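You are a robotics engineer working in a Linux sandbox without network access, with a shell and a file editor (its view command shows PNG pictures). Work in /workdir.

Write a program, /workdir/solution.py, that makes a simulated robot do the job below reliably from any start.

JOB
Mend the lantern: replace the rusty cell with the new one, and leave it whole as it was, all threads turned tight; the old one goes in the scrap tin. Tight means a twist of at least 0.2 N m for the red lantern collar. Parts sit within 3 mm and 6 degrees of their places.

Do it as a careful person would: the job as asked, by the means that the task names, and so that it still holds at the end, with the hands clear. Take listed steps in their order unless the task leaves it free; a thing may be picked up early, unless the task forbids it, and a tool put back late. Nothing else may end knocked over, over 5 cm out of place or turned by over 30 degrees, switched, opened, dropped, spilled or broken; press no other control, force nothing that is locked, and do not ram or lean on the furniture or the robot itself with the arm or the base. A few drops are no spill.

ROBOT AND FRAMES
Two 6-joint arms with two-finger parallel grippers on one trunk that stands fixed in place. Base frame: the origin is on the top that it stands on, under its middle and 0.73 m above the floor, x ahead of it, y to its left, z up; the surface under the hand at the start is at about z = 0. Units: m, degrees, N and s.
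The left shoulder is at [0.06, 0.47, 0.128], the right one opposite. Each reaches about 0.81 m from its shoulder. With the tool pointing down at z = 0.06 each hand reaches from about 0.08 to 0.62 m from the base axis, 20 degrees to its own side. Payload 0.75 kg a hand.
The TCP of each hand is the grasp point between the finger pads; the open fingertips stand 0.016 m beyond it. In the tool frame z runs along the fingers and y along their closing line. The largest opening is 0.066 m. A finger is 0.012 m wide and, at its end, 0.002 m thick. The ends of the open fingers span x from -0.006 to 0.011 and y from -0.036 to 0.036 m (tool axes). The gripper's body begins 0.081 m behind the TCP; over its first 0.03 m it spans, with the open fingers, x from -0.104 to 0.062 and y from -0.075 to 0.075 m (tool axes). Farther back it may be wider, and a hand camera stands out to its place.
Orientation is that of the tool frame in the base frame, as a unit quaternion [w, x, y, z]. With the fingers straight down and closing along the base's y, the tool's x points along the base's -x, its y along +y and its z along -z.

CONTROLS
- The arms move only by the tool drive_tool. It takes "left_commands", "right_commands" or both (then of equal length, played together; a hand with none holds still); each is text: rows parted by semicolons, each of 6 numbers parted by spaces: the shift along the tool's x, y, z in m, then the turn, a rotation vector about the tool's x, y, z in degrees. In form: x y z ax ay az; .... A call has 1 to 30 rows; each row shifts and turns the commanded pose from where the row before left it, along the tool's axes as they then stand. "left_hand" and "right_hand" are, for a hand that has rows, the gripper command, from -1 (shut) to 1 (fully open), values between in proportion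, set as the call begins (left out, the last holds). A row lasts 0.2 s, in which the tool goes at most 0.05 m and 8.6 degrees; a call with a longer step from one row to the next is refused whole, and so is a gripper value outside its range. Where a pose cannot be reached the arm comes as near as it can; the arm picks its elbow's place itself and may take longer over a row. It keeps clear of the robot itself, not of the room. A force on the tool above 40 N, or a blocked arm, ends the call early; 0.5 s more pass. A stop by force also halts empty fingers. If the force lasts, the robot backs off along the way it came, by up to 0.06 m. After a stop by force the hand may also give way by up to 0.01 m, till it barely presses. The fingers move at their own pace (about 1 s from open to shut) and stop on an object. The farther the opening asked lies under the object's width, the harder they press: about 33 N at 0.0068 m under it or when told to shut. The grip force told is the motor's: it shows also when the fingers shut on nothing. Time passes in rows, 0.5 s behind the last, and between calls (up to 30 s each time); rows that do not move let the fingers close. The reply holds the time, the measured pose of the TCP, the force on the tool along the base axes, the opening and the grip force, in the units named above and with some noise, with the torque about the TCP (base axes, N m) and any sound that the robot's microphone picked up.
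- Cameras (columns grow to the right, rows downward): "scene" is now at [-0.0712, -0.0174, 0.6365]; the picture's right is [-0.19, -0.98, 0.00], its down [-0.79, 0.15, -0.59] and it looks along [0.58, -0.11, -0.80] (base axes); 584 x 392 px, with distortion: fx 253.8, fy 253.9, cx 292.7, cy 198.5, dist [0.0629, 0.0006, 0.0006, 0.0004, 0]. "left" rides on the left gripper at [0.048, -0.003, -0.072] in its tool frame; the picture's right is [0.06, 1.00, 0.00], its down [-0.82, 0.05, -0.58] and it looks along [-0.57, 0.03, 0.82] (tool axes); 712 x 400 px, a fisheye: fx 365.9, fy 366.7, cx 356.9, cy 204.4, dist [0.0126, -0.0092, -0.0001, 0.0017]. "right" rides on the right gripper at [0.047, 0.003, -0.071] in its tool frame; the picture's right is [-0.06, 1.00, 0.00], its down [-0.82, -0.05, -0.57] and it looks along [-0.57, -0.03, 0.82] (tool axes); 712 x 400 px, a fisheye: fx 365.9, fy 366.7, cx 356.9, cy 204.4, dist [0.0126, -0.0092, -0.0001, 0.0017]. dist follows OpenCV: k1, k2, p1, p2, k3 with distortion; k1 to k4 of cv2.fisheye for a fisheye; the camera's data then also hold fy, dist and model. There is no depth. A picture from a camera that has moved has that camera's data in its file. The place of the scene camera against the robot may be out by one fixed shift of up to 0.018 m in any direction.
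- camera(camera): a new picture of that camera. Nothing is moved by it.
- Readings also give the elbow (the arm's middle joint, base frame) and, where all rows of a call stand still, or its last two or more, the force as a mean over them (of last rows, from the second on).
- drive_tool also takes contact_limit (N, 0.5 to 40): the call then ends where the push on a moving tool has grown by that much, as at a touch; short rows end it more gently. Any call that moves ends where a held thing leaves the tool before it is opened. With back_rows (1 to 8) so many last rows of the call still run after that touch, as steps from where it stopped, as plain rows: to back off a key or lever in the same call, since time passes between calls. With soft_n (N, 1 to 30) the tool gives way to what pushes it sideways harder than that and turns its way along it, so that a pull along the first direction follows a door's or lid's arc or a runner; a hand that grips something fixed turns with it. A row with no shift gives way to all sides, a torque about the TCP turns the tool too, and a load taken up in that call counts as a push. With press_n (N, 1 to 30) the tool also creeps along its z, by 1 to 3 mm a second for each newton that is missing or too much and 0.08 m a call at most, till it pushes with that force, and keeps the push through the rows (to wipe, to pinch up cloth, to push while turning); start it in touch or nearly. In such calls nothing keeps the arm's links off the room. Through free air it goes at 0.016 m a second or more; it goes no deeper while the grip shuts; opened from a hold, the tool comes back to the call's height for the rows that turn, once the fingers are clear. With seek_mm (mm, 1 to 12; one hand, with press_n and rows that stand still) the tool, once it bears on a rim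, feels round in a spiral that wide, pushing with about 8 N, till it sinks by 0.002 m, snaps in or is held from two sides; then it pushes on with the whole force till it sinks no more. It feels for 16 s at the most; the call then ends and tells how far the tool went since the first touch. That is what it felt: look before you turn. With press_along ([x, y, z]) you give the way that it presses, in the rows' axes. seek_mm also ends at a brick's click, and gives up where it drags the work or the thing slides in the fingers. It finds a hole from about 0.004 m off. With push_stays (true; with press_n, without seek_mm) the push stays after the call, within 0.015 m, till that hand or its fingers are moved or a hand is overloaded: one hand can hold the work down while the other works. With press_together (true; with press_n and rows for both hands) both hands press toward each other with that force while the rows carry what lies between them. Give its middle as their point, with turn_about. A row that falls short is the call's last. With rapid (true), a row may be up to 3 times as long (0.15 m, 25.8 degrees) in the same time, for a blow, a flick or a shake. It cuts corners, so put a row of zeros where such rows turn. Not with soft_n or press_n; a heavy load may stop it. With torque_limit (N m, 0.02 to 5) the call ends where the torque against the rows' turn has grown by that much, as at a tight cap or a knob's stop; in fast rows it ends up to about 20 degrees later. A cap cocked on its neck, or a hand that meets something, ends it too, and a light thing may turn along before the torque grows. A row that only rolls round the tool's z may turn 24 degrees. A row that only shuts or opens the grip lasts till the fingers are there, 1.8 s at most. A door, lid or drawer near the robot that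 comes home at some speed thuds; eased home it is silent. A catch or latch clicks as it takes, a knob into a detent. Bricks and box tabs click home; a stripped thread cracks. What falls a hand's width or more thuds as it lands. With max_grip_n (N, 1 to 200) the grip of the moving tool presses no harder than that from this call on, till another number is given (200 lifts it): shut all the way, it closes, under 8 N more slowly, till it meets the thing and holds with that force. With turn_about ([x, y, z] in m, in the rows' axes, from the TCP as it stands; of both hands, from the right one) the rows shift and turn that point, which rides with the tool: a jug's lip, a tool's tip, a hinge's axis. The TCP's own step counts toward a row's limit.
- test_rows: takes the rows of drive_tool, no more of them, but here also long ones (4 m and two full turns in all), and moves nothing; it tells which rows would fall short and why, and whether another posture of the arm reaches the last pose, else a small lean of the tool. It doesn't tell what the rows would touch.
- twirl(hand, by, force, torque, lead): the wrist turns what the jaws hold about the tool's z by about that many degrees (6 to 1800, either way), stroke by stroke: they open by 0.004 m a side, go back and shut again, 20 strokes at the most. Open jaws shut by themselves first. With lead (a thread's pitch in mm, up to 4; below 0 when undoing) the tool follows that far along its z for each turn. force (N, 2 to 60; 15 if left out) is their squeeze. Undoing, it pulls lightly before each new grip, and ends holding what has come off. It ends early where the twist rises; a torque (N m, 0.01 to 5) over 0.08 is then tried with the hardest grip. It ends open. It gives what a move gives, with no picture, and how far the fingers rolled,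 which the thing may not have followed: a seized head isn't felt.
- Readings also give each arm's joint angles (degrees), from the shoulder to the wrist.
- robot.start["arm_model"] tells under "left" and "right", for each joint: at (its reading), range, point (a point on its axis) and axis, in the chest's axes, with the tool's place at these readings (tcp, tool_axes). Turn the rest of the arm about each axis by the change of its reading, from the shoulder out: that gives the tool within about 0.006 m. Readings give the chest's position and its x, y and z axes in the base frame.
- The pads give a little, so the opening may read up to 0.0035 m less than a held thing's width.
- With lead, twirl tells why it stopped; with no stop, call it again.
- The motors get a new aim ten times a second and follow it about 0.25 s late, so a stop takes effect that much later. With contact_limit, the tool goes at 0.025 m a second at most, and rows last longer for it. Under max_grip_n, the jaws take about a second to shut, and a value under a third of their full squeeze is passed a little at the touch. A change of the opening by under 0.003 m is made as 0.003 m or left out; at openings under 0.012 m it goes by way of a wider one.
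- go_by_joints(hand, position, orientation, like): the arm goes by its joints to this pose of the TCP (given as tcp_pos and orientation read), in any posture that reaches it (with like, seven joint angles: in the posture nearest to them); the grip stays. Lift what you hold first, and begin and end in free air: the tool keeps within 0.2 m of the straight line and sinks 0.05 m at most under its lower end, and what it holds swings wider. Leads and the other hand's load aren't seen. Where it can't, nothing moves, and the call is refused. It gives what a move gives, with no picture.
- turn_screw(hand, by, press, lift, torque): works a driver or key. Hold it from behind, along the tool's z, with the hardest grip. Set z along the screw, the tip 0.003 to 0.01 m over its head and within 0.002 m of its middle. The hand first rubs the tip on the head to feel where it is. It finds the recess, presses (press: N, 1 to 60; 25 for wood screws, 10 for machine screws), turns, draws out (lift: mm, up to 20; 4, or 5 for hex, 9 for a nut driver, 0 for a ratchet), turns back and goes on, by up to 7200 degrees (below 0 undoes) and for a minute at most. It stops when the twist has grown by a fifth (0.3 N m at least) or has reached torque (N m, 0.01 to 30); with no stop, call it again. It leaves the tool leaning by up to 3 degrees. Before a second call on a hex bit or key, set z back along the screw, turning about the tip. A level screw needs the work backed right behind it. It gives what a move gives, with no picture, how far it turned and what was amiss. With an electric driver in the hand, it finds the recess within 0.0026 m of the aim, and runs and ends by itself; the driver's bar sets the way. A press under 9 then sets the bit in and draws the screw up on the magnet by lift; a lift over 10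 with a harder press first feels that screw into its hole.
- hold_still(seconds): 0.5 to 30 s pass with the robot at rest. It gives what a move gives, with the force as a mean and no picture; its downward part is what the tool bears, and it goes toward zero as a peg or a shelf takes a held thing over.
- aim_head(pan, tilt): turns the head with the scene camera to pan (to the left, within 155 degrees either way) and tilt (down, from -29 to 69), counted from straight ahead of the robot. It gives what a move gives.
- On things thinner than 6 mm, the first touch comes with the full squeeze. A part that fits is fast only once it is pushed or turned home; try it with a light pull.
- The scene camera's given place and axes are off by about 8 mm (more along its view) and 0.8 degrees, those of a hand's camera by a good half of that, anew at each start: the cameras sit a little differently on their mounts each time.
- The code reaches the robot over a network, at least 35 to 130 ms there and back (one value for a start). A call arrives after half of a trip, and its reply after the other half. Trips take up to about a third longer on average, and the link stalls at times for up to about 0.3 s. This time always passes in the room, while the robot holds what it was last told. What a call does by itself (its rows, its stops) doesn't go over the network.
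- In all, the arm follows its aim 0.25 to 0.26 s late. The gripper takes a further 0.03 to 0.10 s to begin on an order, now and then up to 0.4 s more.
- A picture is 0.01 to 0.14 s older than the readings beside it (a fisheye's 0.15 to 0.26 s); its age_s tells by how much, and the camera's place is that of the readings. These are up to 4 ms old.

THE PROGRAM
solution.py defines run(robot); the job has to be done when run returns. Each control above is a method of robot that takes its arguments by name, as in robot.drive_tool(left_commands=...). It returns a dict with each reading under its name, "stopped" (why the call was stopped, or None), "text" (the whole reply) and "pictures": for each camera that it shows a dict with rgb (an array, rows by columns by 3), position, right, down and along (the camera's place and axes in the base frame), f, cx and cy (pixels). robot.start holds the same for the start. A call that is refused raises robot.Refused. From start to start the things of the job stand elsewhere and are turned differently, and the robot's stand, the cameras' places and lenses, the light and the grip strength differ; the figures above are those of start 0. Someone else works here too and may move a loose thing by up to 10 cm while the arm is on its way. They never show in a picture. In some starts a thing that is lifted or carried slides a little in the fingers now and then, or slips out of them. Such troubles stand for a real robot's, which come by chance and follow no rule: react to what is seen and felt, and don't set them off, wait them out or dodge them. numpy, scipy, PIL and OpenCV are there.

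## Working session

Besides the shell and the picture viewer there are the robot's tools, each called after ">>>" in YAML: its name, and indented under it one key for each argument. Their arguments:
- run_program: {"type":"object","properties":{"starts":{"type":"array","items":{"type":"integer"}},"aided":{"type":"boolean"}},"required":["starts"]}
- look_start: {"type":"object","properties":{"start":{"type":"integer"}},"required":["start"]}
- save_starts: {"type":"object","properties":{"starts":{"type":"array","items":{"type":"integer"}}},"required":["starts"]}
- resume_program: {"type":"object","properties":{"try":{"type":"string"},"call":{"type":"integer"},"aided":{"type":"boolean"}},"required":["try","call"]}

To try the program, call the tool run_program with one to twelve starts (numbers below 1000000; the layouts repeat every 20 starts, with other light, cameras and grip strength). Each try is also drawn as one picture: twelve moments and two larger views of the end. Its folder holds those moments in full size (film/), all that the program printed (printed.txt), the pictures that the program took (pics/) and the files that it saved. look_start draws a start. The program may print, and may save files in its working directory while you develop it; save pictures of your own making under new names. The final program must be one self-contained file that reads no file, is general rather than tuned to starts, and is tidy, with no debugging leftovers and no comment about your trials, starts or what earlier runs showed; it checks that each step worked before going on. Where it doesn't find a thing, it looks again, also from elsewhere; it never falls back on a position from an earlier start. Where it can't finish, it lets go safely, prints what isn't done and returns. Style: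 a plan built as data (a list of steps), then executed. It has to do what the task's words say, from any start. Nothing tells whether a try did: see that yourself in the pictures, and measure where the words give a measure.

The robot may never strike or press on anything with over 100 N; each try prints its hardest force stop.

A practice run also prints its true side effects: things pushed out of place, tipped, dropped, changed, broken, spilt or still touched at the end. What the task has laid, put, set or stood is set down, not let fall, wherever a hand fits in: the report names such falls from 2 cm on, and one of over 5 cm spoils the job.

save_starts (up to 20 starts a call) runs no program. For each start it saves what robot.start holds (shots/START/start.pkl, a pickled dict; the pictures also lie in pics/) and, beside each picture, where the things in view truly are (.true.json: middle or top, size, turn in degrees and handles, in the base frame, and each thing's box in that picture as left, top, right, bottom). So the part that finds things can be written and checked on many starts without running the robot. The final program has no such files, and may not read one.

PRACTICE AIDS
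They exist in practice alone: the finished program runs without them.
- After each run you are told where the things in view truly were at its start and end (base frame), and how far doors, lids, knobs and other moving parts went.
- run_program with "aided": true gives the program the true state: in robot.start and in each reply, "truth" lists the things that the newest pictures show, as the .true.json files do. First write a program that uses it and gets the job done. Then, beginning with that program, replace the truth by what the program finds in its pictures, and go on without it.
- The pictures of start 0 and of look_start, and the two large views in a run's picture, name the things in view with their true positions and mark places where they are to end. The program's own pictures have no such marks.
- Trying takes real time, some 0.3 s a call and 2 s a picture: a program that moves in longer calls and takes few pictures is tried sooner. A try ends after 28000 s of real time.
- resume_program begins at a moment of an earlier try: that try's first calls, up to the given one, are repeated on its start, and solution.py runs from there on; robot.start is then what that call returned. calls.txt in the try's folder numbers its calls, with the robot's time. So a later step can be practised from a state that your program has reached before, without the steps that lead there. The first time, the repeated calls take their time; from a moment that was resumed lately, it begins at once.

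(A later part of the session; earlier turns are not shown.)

```bash
cd /workdir; cat src/10_base.py src/20_arm.py
```

```text
from itertools import product

import cv2
import numpy as np
from scipy.optimize import least_squares
from scipy.spatial import KDTree
from scipy.spatial.transform import Rotation

UP = np.array([0.0, 0.0, 1.0])
TOOL_DOWN = np.diag([-1.0, 1.0, -1.0])
PAD = np.array([0.0, 0.0, 0.008])
FINGERTIP, MAX_OPENING = 0.016, 0.066


class Trouble(Exception):
    """A step cannot be finished."""


class Mishap(Trouble):
    """An attempt failed in a way that another attempt may mend."""


# ---------------------------------------------------------------- geometry

def rotation(vector):
    return cv2.Rodrigues(np.asarray(vector, float))[0]


def rotation_vector(matrix):
    return Rotation.from_matrix(matrix).as_rotvec()


def about_z(angle):
    return rotation([0.0, 0.0, angle])


def unit(v):
    return v / (np.linalg.norm(v, axis=-1, keepdims=True) + 1e-12)


def at_height(point, z):
    return np.array([point[0], point[1], z])


def gap(a, b):
    return float(np.hypot(a[0] - b[0], a[1] - b[1]))


def bearing(a, b):
    return float(np.arctan2(b[1] - a[1], b[0] - a[0]))


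def wrapped(angle, period=2 * np.pi):
    return (angle + period / 2) % period - period / 2


class Pose:
    """A rigid frame: axes R (as columns) and origin p."""

    def __init__(self, R, p):
        self.R, self.p = np.asarray(R, float), np.asarray(p, float)

    def __matmul__(self, other):
        return Pose(self.R @ other.R, self.R @ other.p + self.p)

    def inverse(self):
        return Pose(self.R.T, -self.R.T @ self.p)

    def apply(self, points):
        return np.asarray(points) @ self.R.T + self.p

    def local(self, points):
        return (np.asarray(points) - self.p) @ self.R

    def shifted(self, shift):
        return Pose(self.R, self.p + shift)

    def nudged(self, x):
        """Shifted by x[:3] and turned about its origin by x[3:], both in the parent's axes."""
        return Pose(rotation(x[3:6]) @ self.R, self.p + x[:3])

    def error_to(self, other):
        return np.r_[other.p - self.p, rotation_vector(other.R @ self.R.T)]


def hand_pose(point, yaw, lean=0.0, roll=0.0):
    """Fingers down, the camera looking towards yaw, the fingertips leaning that way by lean."""
    return Pose(about_z(yaw) @ rotation([0, -lean, 0]) @ rotation([roll, 0, 0]) @ TOOL_DOWN, point)


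def yaw_of(pose):
    return float(np.arctan2(-pose.R[0, 1], pose.R[1, 1]))


# ---------------------------------------------------------------- pictures

class View:
    """A picture with its lens and its camera's pose."""

    def __init__(self, data):
        self.rgb = np.asarray(data["rgb"], np.float32)
        self.f = np.array([data["f"], data.get("fy", data["f"])])
        self.centre = np.array([data["cx"], data["cy"]])
        self.k = np.r_[data.get("dist", []), np.zeros(5)]
        self.fisheye = data.get("model") == "fisheye"
        u, _, v = np.linalg.svd(np.array([data["right"], data["down"], data["along"]], float).T)
        self.pose = Pose(u @ v, data["position"])
        self.joints = self.opening = self.tool = self.held = None
        self.tensors, self.colours = {}, {}

    def pixels(self, points, pose=None):
        x, y, z = np.moveaxis((pose or self.pose).local(points), -1, 0)
        k = self.k
        if self.fisheye:
            r = np.hypot(x, y) + 1e-12
            t = np.arctan2(r, z)
            s = np.minimum(t * t, 2.5)
            scale = t * (1 + s * (k[0] + s * (k[1] + s * (k[2] + s * k[3])))) / r
        else:
            z = np.maximum(z, 1e-3)
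            s = (x * x + y * y) / (z * z)
            scale = (1 + s * (k[0] + s * k[1])) / z
        return np.stack([x * scale, y * scale], -1) * self.f + self.centre

    def rays(self, pixels):
        q = (np.asarray(pixels, float) - self.centre) / self.f
        d = np.linalg.norm(q, axis=-1, keepdims=True) + 1e-12
        t, k = d, self.k
        for _ in range(8):
            s = t * t
            t = d / (1 + s * (k[0] + s * (k[1] + self.fisheye * s * (k[2] + s * k[3]))))
        t = t if self.fisheye else np.arctan(t)
        return np.concatenate([q / d * np.sin(t), np.cos(t)], -1) @ self.pose.R.T

    def on_plane(self, pixels, z):
        rays = self.rays(pixels)
        return self.pose.p + rays * (z - self.pose.p[2]) / np.minimum(rays[..., 2:], -1e-3)

    def inside(self, pixels, margin=4):
        size = np.array(self.rgb.shape[1::-1])
        return np.all((pixels >= margin) & (pixels <= size - 1 - margin), axis=-1)


def sample(image, pixels):
    """The image's values at these (fractional) pixels."""
    flat = np.asarray(pixels, np.float32).reshape(-1, 2)
    count = len(flat)
    flat = np.concatenate([flat, np.zeros((1024 - count % 1024, 2), np.float32)]).reshape(-1, 1024, 2)
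    values = cv2.remap(image, flat, None, cv2.INTER_LINEAR, borderMode=cv2.BORDER_REPLICATE)
    return values.reshape(-1, *image.shape[2:])[:count].reshape(*np.shape(pixels)[:-1], *image.shape[2:])


def redness(rgb):
    return (rgb[..., 0] - rgb[..., 1]) / (rgb.sum(-1) + 30)


def blueness(rgb):
    return (rgb[..., 2] - rgb[..., 0]) / (rgb.sum(-1) + 30)


def ramp(value, low, high):
    return np.clip((value - low) / (high - low), 0, 1)


def image_normals(view, pose, points, tangents):
    """Pixels of a contour, and its normals there (to the left of the tangents' way)."""
    pixels = view.pixels(points, pose)
    along = unit(view.pixels(points + 1e-4 * unit(tangents), pose) - pixels)
    return pixels, np.stack([along[:, 1], -along[:, 0]], -1)


def find_edges(view, pixels, normals, reach, rate):
    """Seeks along each normal the step that rate(inner colour, outer colour) likes best."""
    steps = np.arange(-reach - 2, reach + 2.01, 0.5)
    profile = sample(view.rgb, pixels[:, None] + normals[:, None] * steps[:, None])
    slope = np.linalg.norm(profile[:, 6:-2] - profile[:, 2:-6], axis=-1)
    steps = steps[4:-4]
    merit = rate(profile[:, :-8], profile[:, 8:]) * np.sqrt(slope) * np.exp(-0.5 * (steps / (reach + 1)) ** 2)
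    found = pixels + normals * steps[merit.argmax(1), None]
    fine = np.arange(-2.5, 2.51, 0.5)
    for _ in range(2):
        profile = sample(view.rgb, found[:, None] + normals[:, None] * fine[:, None])
        profile = profile - profile[:, :1]
        rise = profile[:, -1:]
        share = np.clip((profile * rise).sum(-1) / ((rise * rise).sum(-1) + 1), 0, 1)
        found = found + normals * (2.5 - 0.25 * (share[:, 1:] + share[:, :-1]).sum(1))[:, None]
    return found, (merit.max(1) > 1.0) & view.inside(found)


def solve(residuals, start, scale):
    """Robust least squares; residuals are in standard deviations."""
    return least_squares(residuals, start, loss="soft_l1", x_scale=scale, max_nfev=25).x


# ---------------------------------------------------------------- arms

JOINTS = [0, 1, 3, 4, 5, 6]
OFFSET_SPREAD = np.radians([1.0, 0.8, 0.8, 2.0, 2.0, 2.0])
FRICTION_BAND = np.radians([0.08, 0.6, 0.35, 0.08, 0.15, 0.1])
STRAIGHT_ELBOW, EASY_ELBOW = np.radians([15, 24])
MOST_BACKWARD, LEAST_WRIST = np.radians([-27, 12])
FIRM_PUSH = 9.0


class Arm:
    """One arm: its kinematics, its calibration, and motion that allows for joint friction."""

    def __init__(self, robot, side):
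        self.robot, self.side = robot, side
        start = robot.start
        model, chest = start["arm_model"][side], np.array(start["chest position"])
        self.home_joints = np.radians(model["at"])[JOINTS]
        self.limits = np.radians(model["range"])[JOINTS]
        self.limits[1, 0], self.limits[4, 0] = MOST_BACKWARD, LEAST_WRIST
        self.pivots = np.array(model["point"])[JOINTS] + chest
        self.axes = unit(np.array(model["axis"])[JOINTS])
        u, _, v = np.linalg.svd(np.array(model["tool_axes"]).T)
        self.home = Pose(u @ v, np.array(model["tcp"]) + chest)
        self.shoulder = self.pivots[1]
        self.origin = np.zeros(3)
        self.offsets = np.zeros(6)
        self.band = FRICTION_BAND.copy()
        self.slack = np.zeros(6)
        self.read(start)
        self.given_mount = self.pose.inverse() @ View(start["pictures"][side]).pose
        self.mount = self.given_mount
        self.command = self.joints.copy()
        self.held = self.grip = None
        self.calibrated = self.parked = False

    def chain(self, joints):
        """The tool's pose and the Jacobian at these joint angles."""
        R, t, pivots, axes = np.eye(3), np.zeros(3), [], []
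        for pivot, axis, angle in zip(self.pivots, self.axes, joints - self.home_joints):
            pivots.append(R @ pivot + t)
            axes.append(R @ axis)
            turn = rotation(axis * angle)
            t, R = t + R @ (pivot - turn @ pivot), R @ turn
        pose = Pose(R, t) @ self.home
        return pose.shifted(self.origin), np.vstack([np.cross(axes, pose.p - np.array(pivots)).T, np.array(axes).T])

    def forward(self, joints):
        return self.chain(joints)[0]

    def inverse(self, pose, seed):
        """Joint readings at which the tool truly has this pose, or None."""
        joints = seed + self.offsets
        for _ in range(40):
            now, jacobian = self.chain(joints)
            error = now.error_to(pose)
            if np.abs(error).max() < 1e-5:
                joints = joints - self.offsets
                within = (joints > self.limits[:, 0] + 0.04) & (joints < self.limits[:, 1] - 0.04)
                return joints if within.all() else None
            step = np.linalg.solve(jacobian.T @ jacobian + 1e-6 * np.eye(6), jacobian.T @ error)
            joints = joints + step * min(1.0, 0.3 / np.abs(step).max())
            joints[2], joints[4] = max(joints[2], STRAIGHT_ELBOW), max(joints[4], 0.5 * LEAST_WRIST)
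        return None

    def reaches(self, pose):
        """Whether the pose lies well within reach, in the usual elbow-up posture."""
        heading = bearing(self.shoulder, pose.p)
        seed = self.home_joints.copy()
        seed[1:5] = np.radians([10, 80, 0, 90])
        for joint, wanted in ((0, heading), (5, yaw_of(pose))):
            now, jacobian = self.chain(seed)
            has = bearing(self.shoulder, now.p) if joint == 0 else yaw_of(now)
            seed[joint] += wrapped(wanted - has) * np.sign(jacobian[5, joint])
        seed[5] = wrapped(seed[5])
        joints = self.inverse(pose, seed)
        return joints is not None and joints[2] > EASY_ELBOW

    @property
    def pose(self):
        """The tool's true pose."""
        return self.forward(self.joints + self.offsets)

    def read(self, reply):
        """Takes a reply's readings; the TCP's position sharpens the rounded joint angles."""
        side = self.side
        joints = np.radians(reply[side + "_joint angles"])[JOINTS]
        pose, jacobian = self.chain(joints)
        lever = jacobian[:3]
        miss = self.origin + reply[side + "_tcp_pos"] - pose.p
        self.joints = joints + lever.T @ np.linalg.solve(lever @ lever.T + 0.06 * np.eye(3), miss)
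        self.opening = reply[side + "_gripper_width"]
        self.squeeze = reply[side + "_gripper_force"]  #DBG
        self.force = np.array(reply[side + "_force"])
        self.moment = np.array(reply[side + "_moment"])
        self.reply = reply

    def call(self, control, **arguments):
        self.read(getattr(self.robot, control)(**arguments))
        return self.reply

    def send(self, commands, opening=None, **options):
        """Drives the commanded pose through these joint angles, one row each."""
        if opening is not None:
            options[self.side + "_hand"] = float(np.clip(2 * opening / MAX_OPENING - 1, -1, 1))
        poses = [self.forward(joints) for joints in [self.command, *commands]]
        steps = [a.inverse() @ b for a, b in zip(poses, poses[1:])]
        rows = [" ".join(f"{v:.5f}" for v in np.r_[s.p, np.degrees(rotation_vector(s.R))]) for s in steps]
        reply = self.call("drive_tool", **{self.side + "_commands": ";".join(rows)}, **options)
        self.command = commands[-1]
        if reply["stopped"]:
            self.command, self.slack = self.joints.copy(), np.zeros(6)
            raise Mishap(f"the {self.side} arm was {reply['stopped'].split(';')[0]}")
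        return reply

    def path(self, goal, stride, swing=0.11):
        """Joint readings along the straight way to the goal; the wrist never rolls through its back."""
        start = self.pose
        headings = [bearing(self.shoulder, pose.p) for pose in (start, goal)]
        twist = headings[1] + wrapped(yaw_of(goal) - headings[1]) - headings[0] - wrapped(yaw_of(start) - headings[0])
        tilt = rotation_vector(about_z(-twist) @ goal.R @ start.R.T)
        count = int(max(1, np.ceil(np.linalg.norm(goal.p - start.p) / stride),
                        np.ceil(np.linalg.norm(tilt + twist * UP) / swing)))
        way = [self.joints]
        for share in np.arange(1, count + 1) / count:
            turn = about_z(share * twist) @ rotation(share * tilt)
            joints = self.inverse(Pose(turn @ start.R, start.p + share * (goal.p - start.p)), way[-1])
            if joints is not None:
                way += self.rows_between(way[-1], joints)
        if joints is None:
            raise Mishap(f"the {self.side} arm cannot reach {goal.p.round(3)}")
        return way[1:]

    def rows_between(self, start, end):
        """Joint angles from start to end, in steps that are short enough for a row."""
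        speeds = [self.chain(joints)[1] @ (end - start) for joints in (start, (start + end) / 2, end)]
        rows = np.linalg.norm(np.reshape(speeds, (3, 2, 3)), axis=2) / [0.036, 0.12]
        return list(np.linspace(start, end, 2 + int(max(rows.max(), np.abs(end - start).max() / 0.2)))[1:])

    def follow(self, way):
        """Runs along a path in free air, leading each joint by its friction band."""
        for first in range(0, len(way), 28):
            before, command, slack = self.joints, self.command, self.slack
            rest = command - before - slack
            commands, last, lead = [], before, slack
            for joints in way[first:first + 28]:
                step = joints - last
                lead = np.where(np.abs(step) > 5e-4, 0.85 * self.band * np.sign(step), 0.8 * lead)
                if not commands and len(way) > 1:
                    commands.append(last + rest + lead)
                commands.append(joints + rest + lead)
                last = joints
            self.send(commands)
            moved = self.joints - before
            slack = np.clip(self.command - self.joints - rest, -self.band, self.band)
            sliding = (moved * lead > 0) & (np.abs(moved) > 2e-3) & (np.abs(step) > 5e-4)
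            self.slack = np.where(sliding, 0.85 * self.band * np.sign(moved), slack)

    def move(self, goal, stride=0.03, within=None):
        """Goes straight to a true pose; with within (m), corrects until it is that near."""
        for _ in range(8):
            self.follow(self.path(goal, stride))
            error = self.pose.error_to(goal)
            if within is None or np.linalg.norm(error * [1, 1, 0.5, 0.06, 0.06, 0.02]) < within:
                break

    def draw_up(self, rise):
        """Rises straight, in short steps of which each corrects the one before."""
        start = self.pose
        trace = []  #DBG
        for height in np.linspace(0, rise, 2 + int(rise / 0.0035))[1:]:
            self.move(start.shifted(height * UP))
            trace.append('%.1f(%.1f,%.1f)' % tuple(mm(self.pose.p - start.p)[[2, 0, 1]]))  #DBG
        log('draw', *trace)  #DBG

    def nudge(self, change):
        """Shifts and turns the command a little, lets the arm settle and returns the upward force."""
        joints = self.inverse(self.forward(self.command + self.offsets).nudged(change), self.command)
        if joints is None:
            raise Mishap(f"the {self.side} arm is at the end of its reach")
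        return self.send([joints] * 4).get(self.side + "_mean force", self.force)[2]

    def lower(self, goal, touch=4.0, guided=(-1.0, -1.0)):
        """Feels its way down to the goal and tells whether it met something.

        guided: the heights between which other things may guide the load, and a firmer push is allowed."""
        forces, lags, push = [], [], 0.0
        trace = []  #DBG
        for _ in range(80):
            error, height = self.pose.error_to(goal), self.pose.p[2]
            touched = push > (FIRM_PUSH if guided[0] < height < guided[1] else touch)
            if touched or error[2] > -0.0013:
                break
            if push > 2.5:
                goal, error[:2] = Pose(goal.R, at_height(self.pose.p, goal.p[2])), 0
            steer = 0.5 if height > guided[1] and error[2] < -0.006 else 0.15
            sink = max(-0.002 if push > 2.5 else -0.003, 0.45 * error[2])
            lags.append(self.command - self.joints)
            forces.append(self.nudge(np.r_[steer * error[:2], sink, 0.4 * steer * error[3:5], 0]))
            push = forces[-1] - np.median(forces[-12:-1]) if len(forces) > 2 else 0.0
            trace.append('%.1f(%.1f,%.1f)F%.1f' % (self.pose.p[2] * 1000, *mm(self.pose.error_to(goal)[:2]), forces[-1]))  #DBG
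        log('lower', touched, ' '.join(trace if len(trace) < 12 else trace[:-8:3] + trace[-8:]), 'maxF %.1f' % max(forces[:-2] or [0]))  #DBG
        if touched:
            self.send([self.joints + np.median(lags[-7:], axis=0)] * 3)
        return touched

    def roll(self, angle, rise=0.0, pace=0.35):
        """Rolls the command about the tool's axis."""
        start, commands = self.forward(self.command + self.offsets), [self.command]
        count = int(np.ceil(abs(angle) / pace))
        for share in np.arange(1, count + 1) / count:
            commands.append(self.inverse(Pose(start.R @ about_z(share * angle), start.p + share * rise * UP), commands[-1]))
            if commands[-1] is None:
                raise Mishap(f"the {self.side} wrist cannot roll that far")
        self.send(commands[1:])

    def set_opening(self, opening, **options):
        self.send([self.command] * 3, opening=opening, **options)

    def release(self):
        self.set_opening(MAX_OPENING)
        self.held = self.grip = None

    def holds(self):
        """Whether the part that was gripped is still between the fingers."""
        return self.held is not None and abs(self.opening - self.held.width) < 0.012

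    def look(self):
        """A picture from the hand's camera, taken at rest, with its true pose."""
        self.call("hold_still", seconds=0.5)
        view = View(self.robot.camera(camera=self.side)["pictures"][self.side])
        view.joints, view.opening, view.tool = self.joints, self.opening, self.pose
        view.pose = view.tool @ self.mount
        if self.held:
            view.held = view.tool @ self.grip, self.held.model
        seen(self, view)  #DBG
        return view
```

```bash
cd /workdir; cat src/40_shapes.py
```

```text
# ---------------------------------------------------------------- round parts

NEAR, FAR, ROUND = (0, 62), (100, 180), (0, 180)


class Shape:
    """A round part, measured in mm from the middle of its underside.

    rings: (radius, height, arc) of its visible circles; an arc is counted from the side that faces the eye.
    sides: (radius, from, to) of the walls whose outline shows.
    doubt: the share of its lines that reflections may fake."""

    def __init__(self, radius, height, colour, rings, sides, doubt=0.03):
        self.radius, self.height, self.colour = radius * 1e-3, height * 1e-3, colour
        self.rings, self.sides, self.doubt = rings, sides, doubt
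        self.top = 1e-3 * max([height] + [z + 1 for _, z, _ in rings])
        self.extent = 1e-3 * max([radius] + [r for r, _, _ in rings])

    def middle(self, pose):
        return pose.apply(self.height / 2 * UP)

    def box(self, pose):
        """The upright box round it: x, y, yaw, half length and width, a rounding added to these, and its top."""
        return *pose.p[:2], 0.0, 0.0, 0.0, self.extent, pose.p[2] + self.top

    def outline(self, eye):
        """Points and tangents of the lines seen from the eye, in the part's own frame."""
        points, tangents = [], []
        for radius, z, (first, last) in self.rings:
            count = max(2, int((last - first) * radius ** 0.5 / 36))
            half = np.radians(first + (last - first) * (np.arange(count) + 0.5) / count)
            angle = np.r_[half, -half]
            points.append(np.c_[radius * np.cos(angle), radius * np.sin(angle), 0 * angle + z])
            tangents.append(np.c_[-np.sin(angle), np.cos(angle), 0 * angle])
        for radius, low, high in self.sides:
            x = radius * min(0.95, 1e-3 * radius / np.hypot(*eye[:2]))
            z = np.arange(low, high, 4.0)
            for y in np.array([1, -1]) * np.sqrt(radius ** 2 - x ** 2):
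                points.append(np.c_[0 * z + x, 0 * z + y, z])
                tangents.append(np.tile(UP, (len(z), 1)))
        facing = about_z(np.arctan2(eye[1], eye[0])).T
        return 1e-3 * np.vstack(points) @ facing, np.vstack(tangents) @ facing

    def cover(self):
        """Points within the silhouette and just outside it, for an eye that lies towards +x and above."""
        r, h = self.radius, self.height
        inner = [(r * np.cos(a), r * np.sin(a), h * z) for a in (-0.8, 0, 0.8) for z in (0.1, 0.35, 0.6, 0.85)]
        inner += [(0.85 * r * np.cos(a), 0.85 * r * np.sin(a), h) for a in np.radians(np.arange(0, 360, 60))]
        r = 1.2 * r + 0.004
        outer = [(0, side * r, h * z) for side in (1, -1) for z in (0.1, 0.5, 0.9)]
        outer += [(way * r * np.cos(a), r * np.sin(a), h * (way < 0)) for way in (1, -1) for a in (-0.7, 0, 0.7)]
        return np.array(inner), np.array(outer)

    def shows_colour(self, view, pose):
        """Whether the part's wall has its colour; grey, which may be clear or mirroring, always passes."""
        wall = facing_arc(view, pose.p + 0.87 * self.height * UP, 0.95 * self.radius)
        return self.colour == "grey" or sample(colour_map(view, self.colour), wall).mean() > 0.3

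    def fit(self, view, place):
        """The part's pose, standing near this place, and the share of its lines that lie on edges."""
        return fit_shape(view, self, upright(place), on_level(0.008))


class Tin(Shape):
    """An open box with rounded corners."""

    def __init__(self, length, width, height, corner):
        super().__init__((length + width) / 4, height, "grey", [], [])
        angle = np.radians(np.arange(0, 360, 4.0))
        ways = np.c_[np.cos(angle), np.sin(angle)]
        core, low, high = np.array([length, width]) / 2 - corner, 0 * angle, 0 * angle + length
        for _ in range(20):
            middle = (low + high) / 2
            beyond = np.maximum(np.abs(ways) * middle[:, None] - core, 0)
            outside = np.linalg.norm(beyond, axis=1) > corner
            low, high = np.where(outside, low, middle), np.where(outside, middle, high)
        self.rim = 1e-3 * np.c_[ways * low[:, None], 0 * angle + height]
        self.sizes = 1e-3 * np.r_[core, corner, height]
        self.normals = np.c_[unit(beyond) * np.sign(ways), 0 * angle]

    def box(self, pose):
        return *pose.p[:2], yaw_of(pose), *self.sizes

    def outline(self, eye):
        near = (self.normals * (eye - self.rim)).sum(1, keepdims=True) > 0
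        return self.rim - 0.003 * near * self.normals, np.cross(UP, self.normals)

    def match(self, view, poses):
        """How well the tin's grey fills its rim, and ends beyond it, at each of these poses."""
        rim, normals = self.rim[::3], self.normals[::3]
        shares = []
        for offsets in (np.vstack([rim - 0.005 * normals, rim * [0.5, 0.5, 1]]),
                        np.vstack([rim + 0.007 * normals, (rim + 0.007 * normals) * [1, 1, 0]])):
            points = np.array([pose.apply(offsets) for pose in poses])
            pixels = view.pixels(points)
            seen = view.inside(pixels, 1) & in_sight(view, self, points)
            grey = sample(colour_map(view, "dull"), pixels)
            if shares:
                grey, seen = np.minimum(*np.split(grey, 2, 1)), np.logical_and(*np.split(seen, 2, 1))
            shares.append((grey * seen).sum(1) / np.maximum(seen.sum(1), 0.2 * seen.shape[1]))
        return shares[0] - shares[1]

    def fit(self, view, place):
        """The tin's pose near this place, and the share of its rim that lies on edges."""
        poses = [Pose(about_z(yaw), point) for point in bench_grid(place, 0.03, 0.006) for yaw in np.arange(12) * np.pi / 12]
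        match = self.match(view, poses)
        return self.fit_near(view, poses[match.argmax()]) if match.max() > 0.5 else (None, 0.0)

    def fit_near(self, view, guess):
        pose, score = fit_shape(view, self, guess, on_level(0.01) + [free(UP, 0.2, 0.3, turn=True)])
        return pose, min(score, self.match(view, [pose])[0] - 0.25)


class Solid(Shape):
    """A round part in any attitude.

    profile: (radius, height) of its corners, from the bottom up; rings: those of the circles that show on it.
    waists: the heights at which it may be gripped when it has fallen, the best first.
    lie: the tilt of its axis, in degrees, when it lies on its side.
    capped: its underside is blue, and its top face is not."""

    def __init__(self, shape, waists, profile, rings, lie=90, capped=False):
        super().__init__(1e3 * shape.radius, 1e3 * shape.height, shape.colour, [], [], shape.doubt)
        self.top, self.extent, self.lie, self.capped = shape.top, shape.extent, np.radians(lie), capped
        self.waists, self.profile = 1e-3 * np.array(waists), 1e-3 * np.array(profile)
        points, tangents, marked = [], [], []
        for radius, z in rings + profile:
            angle = np.linspace(0, 2 * np.pi, int(10 * radius ** 0.5), endpoint=False)
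            points.append(1e-3 * np.c_[radius * np.cos(angle), radius * np.sin(angle), 0 * angle + z])
            tangents.append(np.c_[-np.sin(angle), np.cos(angle), 0 * angle])
            marked += [(radius, z) in rings] * len(angle)
        self.circles, self.tangents, self.marked = np.vstack(points), np.vstack(tangents), np.array(marked)

    def box(self, pose):
        heading = attitude(pose)[0]
        points = pose.apply(self.circles) @ about_z(heading)
        low, high = points.min(0), points.max(0)
        return *(about_z(heading) @ (low + high) / 2)[:2], heading, *(high - low)[:2] / 2, 0.0, high[2]

    def outline(self, eye):
        points, tangents, distance = [self.circles], [self.tangents], np.hypot(*eye[:2])
        for (radius, low), (other, high) in zip(self.profile, self.profile[1:]):
            if radius == other and radius < 0.9 * distance:
                x, z = radius ** 2 / distance, np.arange(low + 0.002, high - 0.001, 0.003)
                for y in np.array([1, -1]) * np.sqrt(radius ** 2 - x ** 2):
                    points.append(np.c_[0 * z + x, 0 * z + y, z] @ about_z(-np.arctan2(eye[1], eye[0])))
                    tangents.append(np.tile(UP, (len(z), 1)))
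        points, tangents = np.vstack(points), np.vstack(tangents)
        rays, steps = unit(eye - points), np.geomspace(0.001, 0.07, 12)
        x, y, z = (points + rays * np.r_[steps, -steps][:, None, None]).T
        solid = np.hypot(x, y) < np.interp(z, *self.profile.T[::-1], left=0, right=0) - 0.0002
        marked = np.r_[self.marked, np.zeros(len(points) - len(self.marked), bool)]
        keep = np.flatnonzero(~solid[:, :12].any(1) & (marked | ~solid[:, 12:].any(1)))
        cells = np.round(rays[keep] * np.linalg.norm(eye) / 0.0025)
        keep = keep[np.unique(cells, axis=0, return_index=True)[1]]
        return points[keep], tangents[keep]

    def cover(self):
        size, angle = np.sqrt(2 * self.radius * self.height / np.pi), np.radians(np.arange(0, 360, 30))
        ring = size * np.c_[np.cos(angle), np.sin(angle), 0 * angle]
        return np.vstack([0.85 * ring, 0.45 * ring[::2]]) + self.radius * UP, 2 * ring + self.radius * UP

    def resting(self, place, heading, tilt):
        """The pose with its middle over the place and its lowest edge on the bench."""
        R = about_z(heading) @ rotation([0, tilt, 0])
        lowest = (self.profile @ [-np.sin(tilt), np.cos(tilt)]).min()
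        return Pose(R, at_height(place - self.height / 2 * R[:, 2], -lowest))

    def seen_at(self, view, middle, heading, tilt):
        """The resting pose whose middle shows at the same pixel as this point."""
        height = self.middle(self.resting(middle, heading, tilt))[2]
        return self.resting(view.on_plane(view.pixels(middle), height), heading, tilt)

    def contrast(self, view, pose, shifts):
        """How much more of the part's colour lies just inside its silhouette than outside, at each pixel shift."""
        pixels = view.pixels(pose.apply(self.circles))
        ways = np.c_[np.cos(np.arange(24) * np.pi / 12), np.sin(np.arange(24) * np.pi / 12)]
        hull, middle = cv2.convexHull(pixels.astype(np.float32))[:, 0], pixels.mean(0)
        normals = (np.roll(hull, -1, 0) - hull) @ [[0, -1], [1, 0]]
        reach = 1 / (ways @ normals.T / (((hull - middle) * normals).sum(1) + 1e-9)).max(1)
        inner, outer = (sample(colour_map(view, self.colour), middle + share * reach[:, None] * ways + shifts[:, None]).mean(1)
                        for share in (0.8, 1.2))
        return inner - outer

    def fit(self, view, place):
        places, trials = bench_grid(at_height(place, self.radius), 0.024, 0.003), []
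        shifts = view.pixels(places) - view.pixels(places.mean(0))
        for tilt in (0, np.pi, *self.lie + np.radians([-70, -40, -20, 0, 20, 40, 70])):
            for heading in np.radians(np.arange(0, 1 if tilt in (0, np.pi) else 360, 15)):
                pose = self.seen_at(view, places.mean(0), heading, tilt)
                points, tangents = self.outline(pose.local(view.pose.p))
                pixels, normals = image_normals(view, view.pose, pose.apply(points), tangents @ pose.R.T)
                merit = edge_merit(view, pixels + shifts[:, None], normals, 2.0).mean(1) + 0.3 * self.contrast(view, pose, shifts)
                trials.append((merit.max(), places[merit.argmax()], heading, tilt))
        trials.sort(key=lambda trial: -trial[0])
        trials = trials[:4] + [trial for trial in trials[4:] if trial[3] in (0, np.pi, self.lie)][:6]
        pose, score = best(self.fit_near(view, self.seen_at(view, *trial[1:])) for trial in trials)
        heading, tilt = attitude(pose)
        flipped = self.lie if abs(tilt - self.lie) < 0.01 else np.pi - tilt
        return best([(pose, score), self.fit_near(view, self.seen_at(view, self.middle(pose), heading + np.pi, flipped))])

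    def fit_near(self, view, pose):
        """The resting pose near this one and its score; a part that leans on something has to fit better."""
        misses = np.abs(attitude(pose)[1] - np.array([0, np.pi, self.lie]))
        leaning = misses.min() > 0.01
        for span in (0.1, 0):
            lever = pose.p - self.middle(pose)
            ways = [UP, unit(np.cross(UP, pose.R[:, 2]))][:2 if leaning else int(misses[2] < 0.01)]
            turns = [(np.r_[np.cross(way, lever), way], span, 0.2) for way in ways]
            pose, score = fit_shape(view, self, pose, on_level(0.03 * span) + turns)
            pose = self.seen_at(view, self.middle(pose), *attitude(pose))
        contrast = self.contrast(view, pose, np.zeros((1, 2)))[0]
        return pose, score - 0.08 * leaning - 0.5 * max(0, 0.6 - contrast) - 0.4 * self.wrong_end(view, pose)

    def wrong_end(self, view, pose):
        """How far the colour of the end that faces the eye speaks against this pose; it is faint on a lying part."""
        eye = pose.local(view.pose.p)[2]
        if not self.capped or -0.03 < eye < self.height + 0.03:
            return 0.0
        face = pose.apply(bench_grid((eye > 0) * self.height * UP, 0.005, 0.005))
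        colour = colour_map(view, "blue" if abs(pose.R[2, 2]) > 0.7 else "bluish")
        return abs(sample(colour, view.pixels(face)).mean() - (eye < 0))


def facing_arc(view, centre, radius):
    """Pixels of that piece of a level circle which faces the eye."""
    angles = bearing(centre, view.pose.p) + np.linspace(-0.6, 0.6, 9)
    return view.pixels(centre + radius * np.c_[np.cos(angles), np.sin(angles), 0 * angles])


def best(fits):
    return max(fits, key=lambda fit: fit[1], default=(None, 0.0))


def attitude(pose):
    """The heading of a part's axis and its tilt from upright."""
    axis = pose.R[:, 2]
    return float(np.arctan2(axis[1], axis[0])), float(np.arccos(np.clip(axis[2], -1, 1)))


def edge_tensor(view, blur):
    """Per pixel, the products of the colour gradients (xx, xy, yy)."""
    if blur not in view.tensors:
        image = cv2.GaussianBlur(np.sqrt(view.rgb + 8), (0, 0), blur)
        dy, dx = (blur * d for d in np.gradient(image, axis=(0, 1)))
        view.tensors[blur] = np.stack([(dx * dx).sum(2), (dx * dy).sum(2), (dy * dy).sum(2)], -1)
    return view.tensors[blur]


def edge_strength(view, pixels, normals, blur):
    """The gradient across and along a line with these normals."""
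    xx, xy, yy = np.moveaxis(sample(edge_tensor(view, blur), pixels), -1, 0)
    x, y = normals[..., 0], normals[..., 1]
    across = np.maximum(xx * x * x + 2 * xy * x * y + yy * y * y, 0)
    return np.sqrt(across), np.sqrt(np.maximum(xx + yy - across, 0))


def edge_merit(view, pixels, normals, blur):
    across, along = edge_strength(view, pixels, normals, blur)
    return (across - along) / (across + along + 0.25)


def nearest_edges(view, pixels, normals, reach):
    """The ridge of the gradient nearest to each pixel along its normal, and whether there is one."""
    steps = np.arange(-reach - 0.5, reach + 0.51, 0.5)
    across, along = edge_strength(view, pixels[:, None] + normals[:, None] * steps[:, None], normals[:, None], 1.0)
    before, here, after = across[:, :-2], across[:, 1:-1], across[:, 2:]
    ridge = (here >= before) & (here > after) & (here > 2 * along[:, 1:-1]) & (here > 0.06)
    merit = ridge * here ** 0.5 * np.exp(-(steps[1:-1] / reach) ** 2)
    best = np.arange(len(pixels)), merit.argmax(1)
    step = steps[1:-1][best[1]] + 0.25 * ((after - before) / np.maximum(2 * here - before - after, 1e-6))[best]
    good = ridge[best]
    return pixels + normals * (good * step)[:, None], good


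def clear_of_fingers(view, points):
    """Which points the fingers do not hide from a hand's camera."""
    if view.tool is None:
        return np.ones(points.shape[:-1], bool)
    points, eye = view.tool.local(points), view.tool.local(view.pose.p)
    hidden = np.zeros(points.shape[:-1], bool)
    for side in (1, -1):
        outer, _, inner = (FINGER_EDGES + [0, view.opening / 2, 0]) * [1, side, 1] - eye
        behind = side * points[..., 1] > view.opening / 2
        for edge, other in ((outer, inner), (inner, outer)):
            normal = unit(np.cross(*edge))
            behind &= unit(points - eye) @ normal * np.sign(other[1] @ normal) > -0.008
        hidden |= behind
    return ~hidden


def in_sight(view, shape, points):
    """Which points of a shape neither the fingers nor another held part hide."""
    clear = clear_of_fingers(view, points)
    if view.held and view.held[1] is not shape:
        pose, held = view.held
        eye = pose.local(view.pose.p)
        ray = pose.local(points) - eye
        ends = np.sort([(z - eye[2]) / ray[..., 2] for z in (0, held.height)], axis=0)
        reach = np.clip(-(ray[..., :2] @ eye[:2]) / (ray[..., :2] ** 2).sum(-1), *ends)
        clear &= np.linalg.norm(eye[:2] + reach[..., None] * ray[..., :2], axis=-1) > held.extent + 0.001
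    return clear


def fit_shape(view, shape, guess, freedoms, above=-1.0):
    """The pose near the guess at which the shape's lines lie on edges, and the share of them that do.

    freedoms: (six-vector of shift and turn in the base's axes, span to search either way, spread).
    above: the part is hidden below this height of its own."""
    ways, spans, spreads = (np.array(column, float) for column in zip(*freedoms))

    def lines(pose):
        points, tangents = shape.outline(pose.local(view.pose.p))
        pixels, normals = image_normals(view, view.pose, pose.apply(points), tangents @ pose.R.T)
        bare = points[:, 2] > above
        seen = bare & view.inside(pixels) & in_sight(view, shape, pose.apply(points))
        return points[seen], pixels[seen], normals[seen], seen.sum() / bare.sum()

    def posed(x):
        return guess.nudged(x @ ways)

    x = np.zeros(len(ways))
    for blur, span in ((2.5, spans), (1.2, None)):
        points, pixels, normals, share = lines(posed(x))
        if share < 0.3:
            return guess, 0.0
        moves = np.array([view.pixels(posed(x + 1e-4 * e).apply(points)) - pixels for e in np.eye(len(x))]) / 1e-4
        pace = 1.3 * blur / np.sqrt(((moves * normals).sum(-1) ** 2).mean(1))
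        counts = np.ceil(span / pace) if span is not None else np.full(len(x), 2) * (spans > 0)
        grid = np.stack(np.meshgrid(*[np.arange(-n, n + 1) * p for n, p in zip(counts, pace)]), -1).reshape(-1, len(x))
        nudges, world = grid @ ways, points @ posed(x).R.T
        trials = view.pixels(posed(x).p + world + nudges[:, None, :3] + np.cross(nudges[:, None, 3:], world))
        x = x + grid[edge_merit(view, trials, normals, blur).mean(1).argmax()]
    for reach in (3, 2, 1.5):
        points, pixels, normals, share = lines(posed(x))
        found, good = nearest_edges(view, pixels, normals, reach)

        def misses(x):
            return ((view.pixels(posed(x).apply(points)) - found) * normals).sum(1)[good]
        x = solve(lambda x: np.r_[misses(x) / 0.5, x / spreads], x, 1e-3)
    return posed(x), float((np.abs(misses(x)) < 1.0).sum() / max(len(points), 1)) * (share > 0.3)


def fit_held(view, shape, guess):
    """The pose of a part in the fingers and its score; a long slide or a tilt has to fit clearly better."""
    x, y, z = view.tool.R.T
    view.held = guess, shape
    pivot = np.r_[np.cross(y, guess.p - view.tool.apply(PAD)), y]
    shifts = [free(x, 0.003, 0.002), free(z, 0.008, 0.002), free(y, 0, 0.0005)]
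    pose, score = fit_shape(view, shape, guess, shifts)
    for start, freedoms in ((guess.shifted(-0.014 * UP), shifts), (guess, shifts + [(pivot, 0.1, 0.04)])):
        other = fit_shape(view, shape, start, freedoms)
        if other[1] > score + shape.doubt:
            pose, score = other
    return pose, score


def free(way, span, spread, turn=False):
    return (np.r_[0, 0, 0, way] if turn else np.r_[way, 0, 0, 0]), span, spread


def upright(point):
    return Pose(np.eye(3), point)


def on_level(span):
    return [free([1, 0, 0], span, 0.02), free([0, 1, 0], span, 0.02)]


def colour_map(view, colour):
    """How well each pixel has this colour, judged against the wood of the bench."""
    if not view.colours:
        logs = np.log(cv2.GaussianBlur(view.rgb, (0, 0), 0.7) + 10)
        tint = np.dstack([logs[..., 0] - logs[..., 1], logs[..., 2] - logs[..., 1], logs.mean(2)])
        woody = tint[(np.abs(tint[..., :2] - WOOD_TINT[:2]).max(-1) < 0.12) & (tint[..., 2] > 4.2)]
        wood = np.median(woody, axis=0) if len(woody) > 2000 else WOOD_TINT
        r, b, light = np.moveaxis(tint - wood, -1, 0).astype(np.float32)
        dull = ramp(b - r, 0.04, 0.14) * ramp(b - r, 0.6, 0.45)
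        view.colours = {"red": ramp(r, 0.4, 0.6) * ramp(b, -0.15, -0.05),
                        "blue": ramp(b - r, 0.5, 0.75),
                        "bluish": ramp(b - r, 0.22, 0.42),
                        "rust": ramp(r, 0.15, 0.25) * ramp(r, 0.65, 0.5) * ramp(b, 0.0, -0.08),
                        "dull": dull,
                        "grey": dull * ramp(light, -1.1, -0.8),
                        "wood": ramp(np.hypot(r, b), 0.14, 0.08) * ramp(light, -1.0, -0.7)}
    return view.colours[colour]


def bench_grid(middle, span, step):
    side = np.arange(-span, span + 1e-6, step)
    return np.stack(np.meshgrid(side, side, [0.0]), -1).reshape(-1, 3) + middle


def colour_match(view, shape, places):
    """How well a patch of the shape's colour and size stands out at each of these places."""
    ahead = unit((view.pose.p - places) * [1, 1, 0])[:, None]
    shares = []
    for offsets in shape.cover():
        points = places[:, None] + ahead * offsets[:, :1] + np.cross(UP, ahead) * offsets[:, 1:2] + UP * offsets[:, 2:]
        pixels = view.pixels(points)
        seen = view.inside(pixels, 1) & in_sight(view, shape, points)
        shares.append((sample(colour_map(view, shape.colour), pixels) * seen).sum(1)
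                      / np.maximum(seen.sum(1), 0.7 * len(offsets)))
    return shares[0] - 0.7 * shares[1]


def spot_colour(view, shape, places, count=3):
    """The best few of the places for this shape, each with its colour match."""
    match, spots = colour_match(view, shape, places), []
    while len(spots) < count and len(match) and match.max() > 0.3:
        spots.append((places[match.argmax()], float(match.max())))
        match = match * (np.linalg.norm(places - spots[-1][0], axis=1) > 1.2 * shape.radius)
    return spots


WOOD_TINT = np.array([0.13, -0.25, 4.9])
FOOT = Shape(46, 36, "red", [], [])
TIN = Tin(109, 84, 40, 12)
COLLAR = Shape(29, 42, "red", [(22.9, 42.2, ROUND), (26.8, 41.9, FAR), (28.6, 0.2, NEAR), (25.7, 0.9, (135, 180))],
               [(28.5, 6, 26)])
GLOBE = Shape(22.5, 65, "grey", [(22.7, 57.9, (0, 125)), (17.5, 64.2, ROUND), (24.7, 1.1, (0, 80))], [(20.2, 12, 40)],
              doubt=0.1)
HEAD = Shape(20, 48, "grey", [(24.3, 0, (0, 75)), (19.4, 3.5, NEAR), (19.4, 26.4, NEAR), (16.3, 41.6, (0, 125)),
                              (19, 40.2, (80, 150)), (6.7, 56.9, FAR)], [(19.2, 16, 40), (7.2, 44, 56)], doubt=0.15)
BARE_HEAD = Shape(19, 30, "grey", [(24.3, 0, (0, 75)), (19.4, 3.5, NEAR), (19.3, 26, (75, 150)), (6.7, 56.9, FAR)],
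                  [(7.2, 32, 56)], doubt=0.15)
REFLECTOR = Shape(19, 16, "grey", [(16.3, 15.6, (0, 125)), (18.6, 14.6, (60, 180)), (7.9, 1, ROUND)], [], doubt=0.1)
NEW_CELL = Shape(16, 67, "blue", [(15.8, 65.8, FAR), (12, 66.8, ROUND), (14.9, 0.2, NEAR)], [(15.7, 4, 64)])
OLD_CELL = Shape(16, 67, "rust", [(15.8, 65.8, FAR), (5.3, 68.9, ROUND), (14.9, 0.2, NEAR)], [(15.9, 4, 64)])
NECK = Shape(24.5, 56, None, [(24.1, 55.4, (70, 130)), (24.2, 36, (0, 75))], [(24.9, 39, 54)])
CAPPED_NECK = Shape(24.5, 58, None, [(24.4, 58, (0, 75)), (24.2, 36, (0, 50))], [])
FALLEN = {
    COLLAR: Solid(COLLAR, [21, 11, 31], [(28.5, 0), (28.5, 40), (26.8, 42)], [(28.5, 0), (25.7, 0), (26.8, 42), (22.9, 42)]),
    GLOBE: Solid(GLOBE, [32, 18, 48], [(24.7, 0), (24.7, 2), (22.4, 2.1), (22.4, 58), (17.5, 64.5)],
                 [(24.7, 0), (20.2, 0), (17.5, 64.5)], lie=92),
    HEAD: Solid(HEAD, [19], [(24.3, 0), (24.3, 3), (19.3, 3.1), (19.3, 42), (7, 42.1), (7, 57)],
                [(24.3, 0), (24.3, 3), (16.8, 0), (19.3, 26), (7, 57)], lie=101),
    BARE_HEAD: Solid(BARE_HEAD, [19], [(24.3, 0), (24.3, 3), (19.3, 3.1), (19.3, 26), (7, 26.1), (7, 57)],
                     [(24.3, 0), (24.3, 3), (16.8, 0), (19.3, 26), (7, 57)], lie=102),
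    REFLECTOR: Solid(REFLECTOR, [13], [(11, 0), (17, 7), (18.6, 16)], [(7.9, 0), (16.3, 16), (18.6, 16)], lie=60),
    NEW_CELL: Solid(NEW_CELL, [34, 14, 54], [(16, 0), (16, 67.5)], [(16, 0), (16, 67.5)], capped=True),
    OLD_CELL: Solid(OLD_CELL, [34, 14, 54], [(16, 0), (16, 67.5), (5.3, 67.6), (5.3, 70)], [(16, 0), (16, 67.5), (5.3, 70)])}
```

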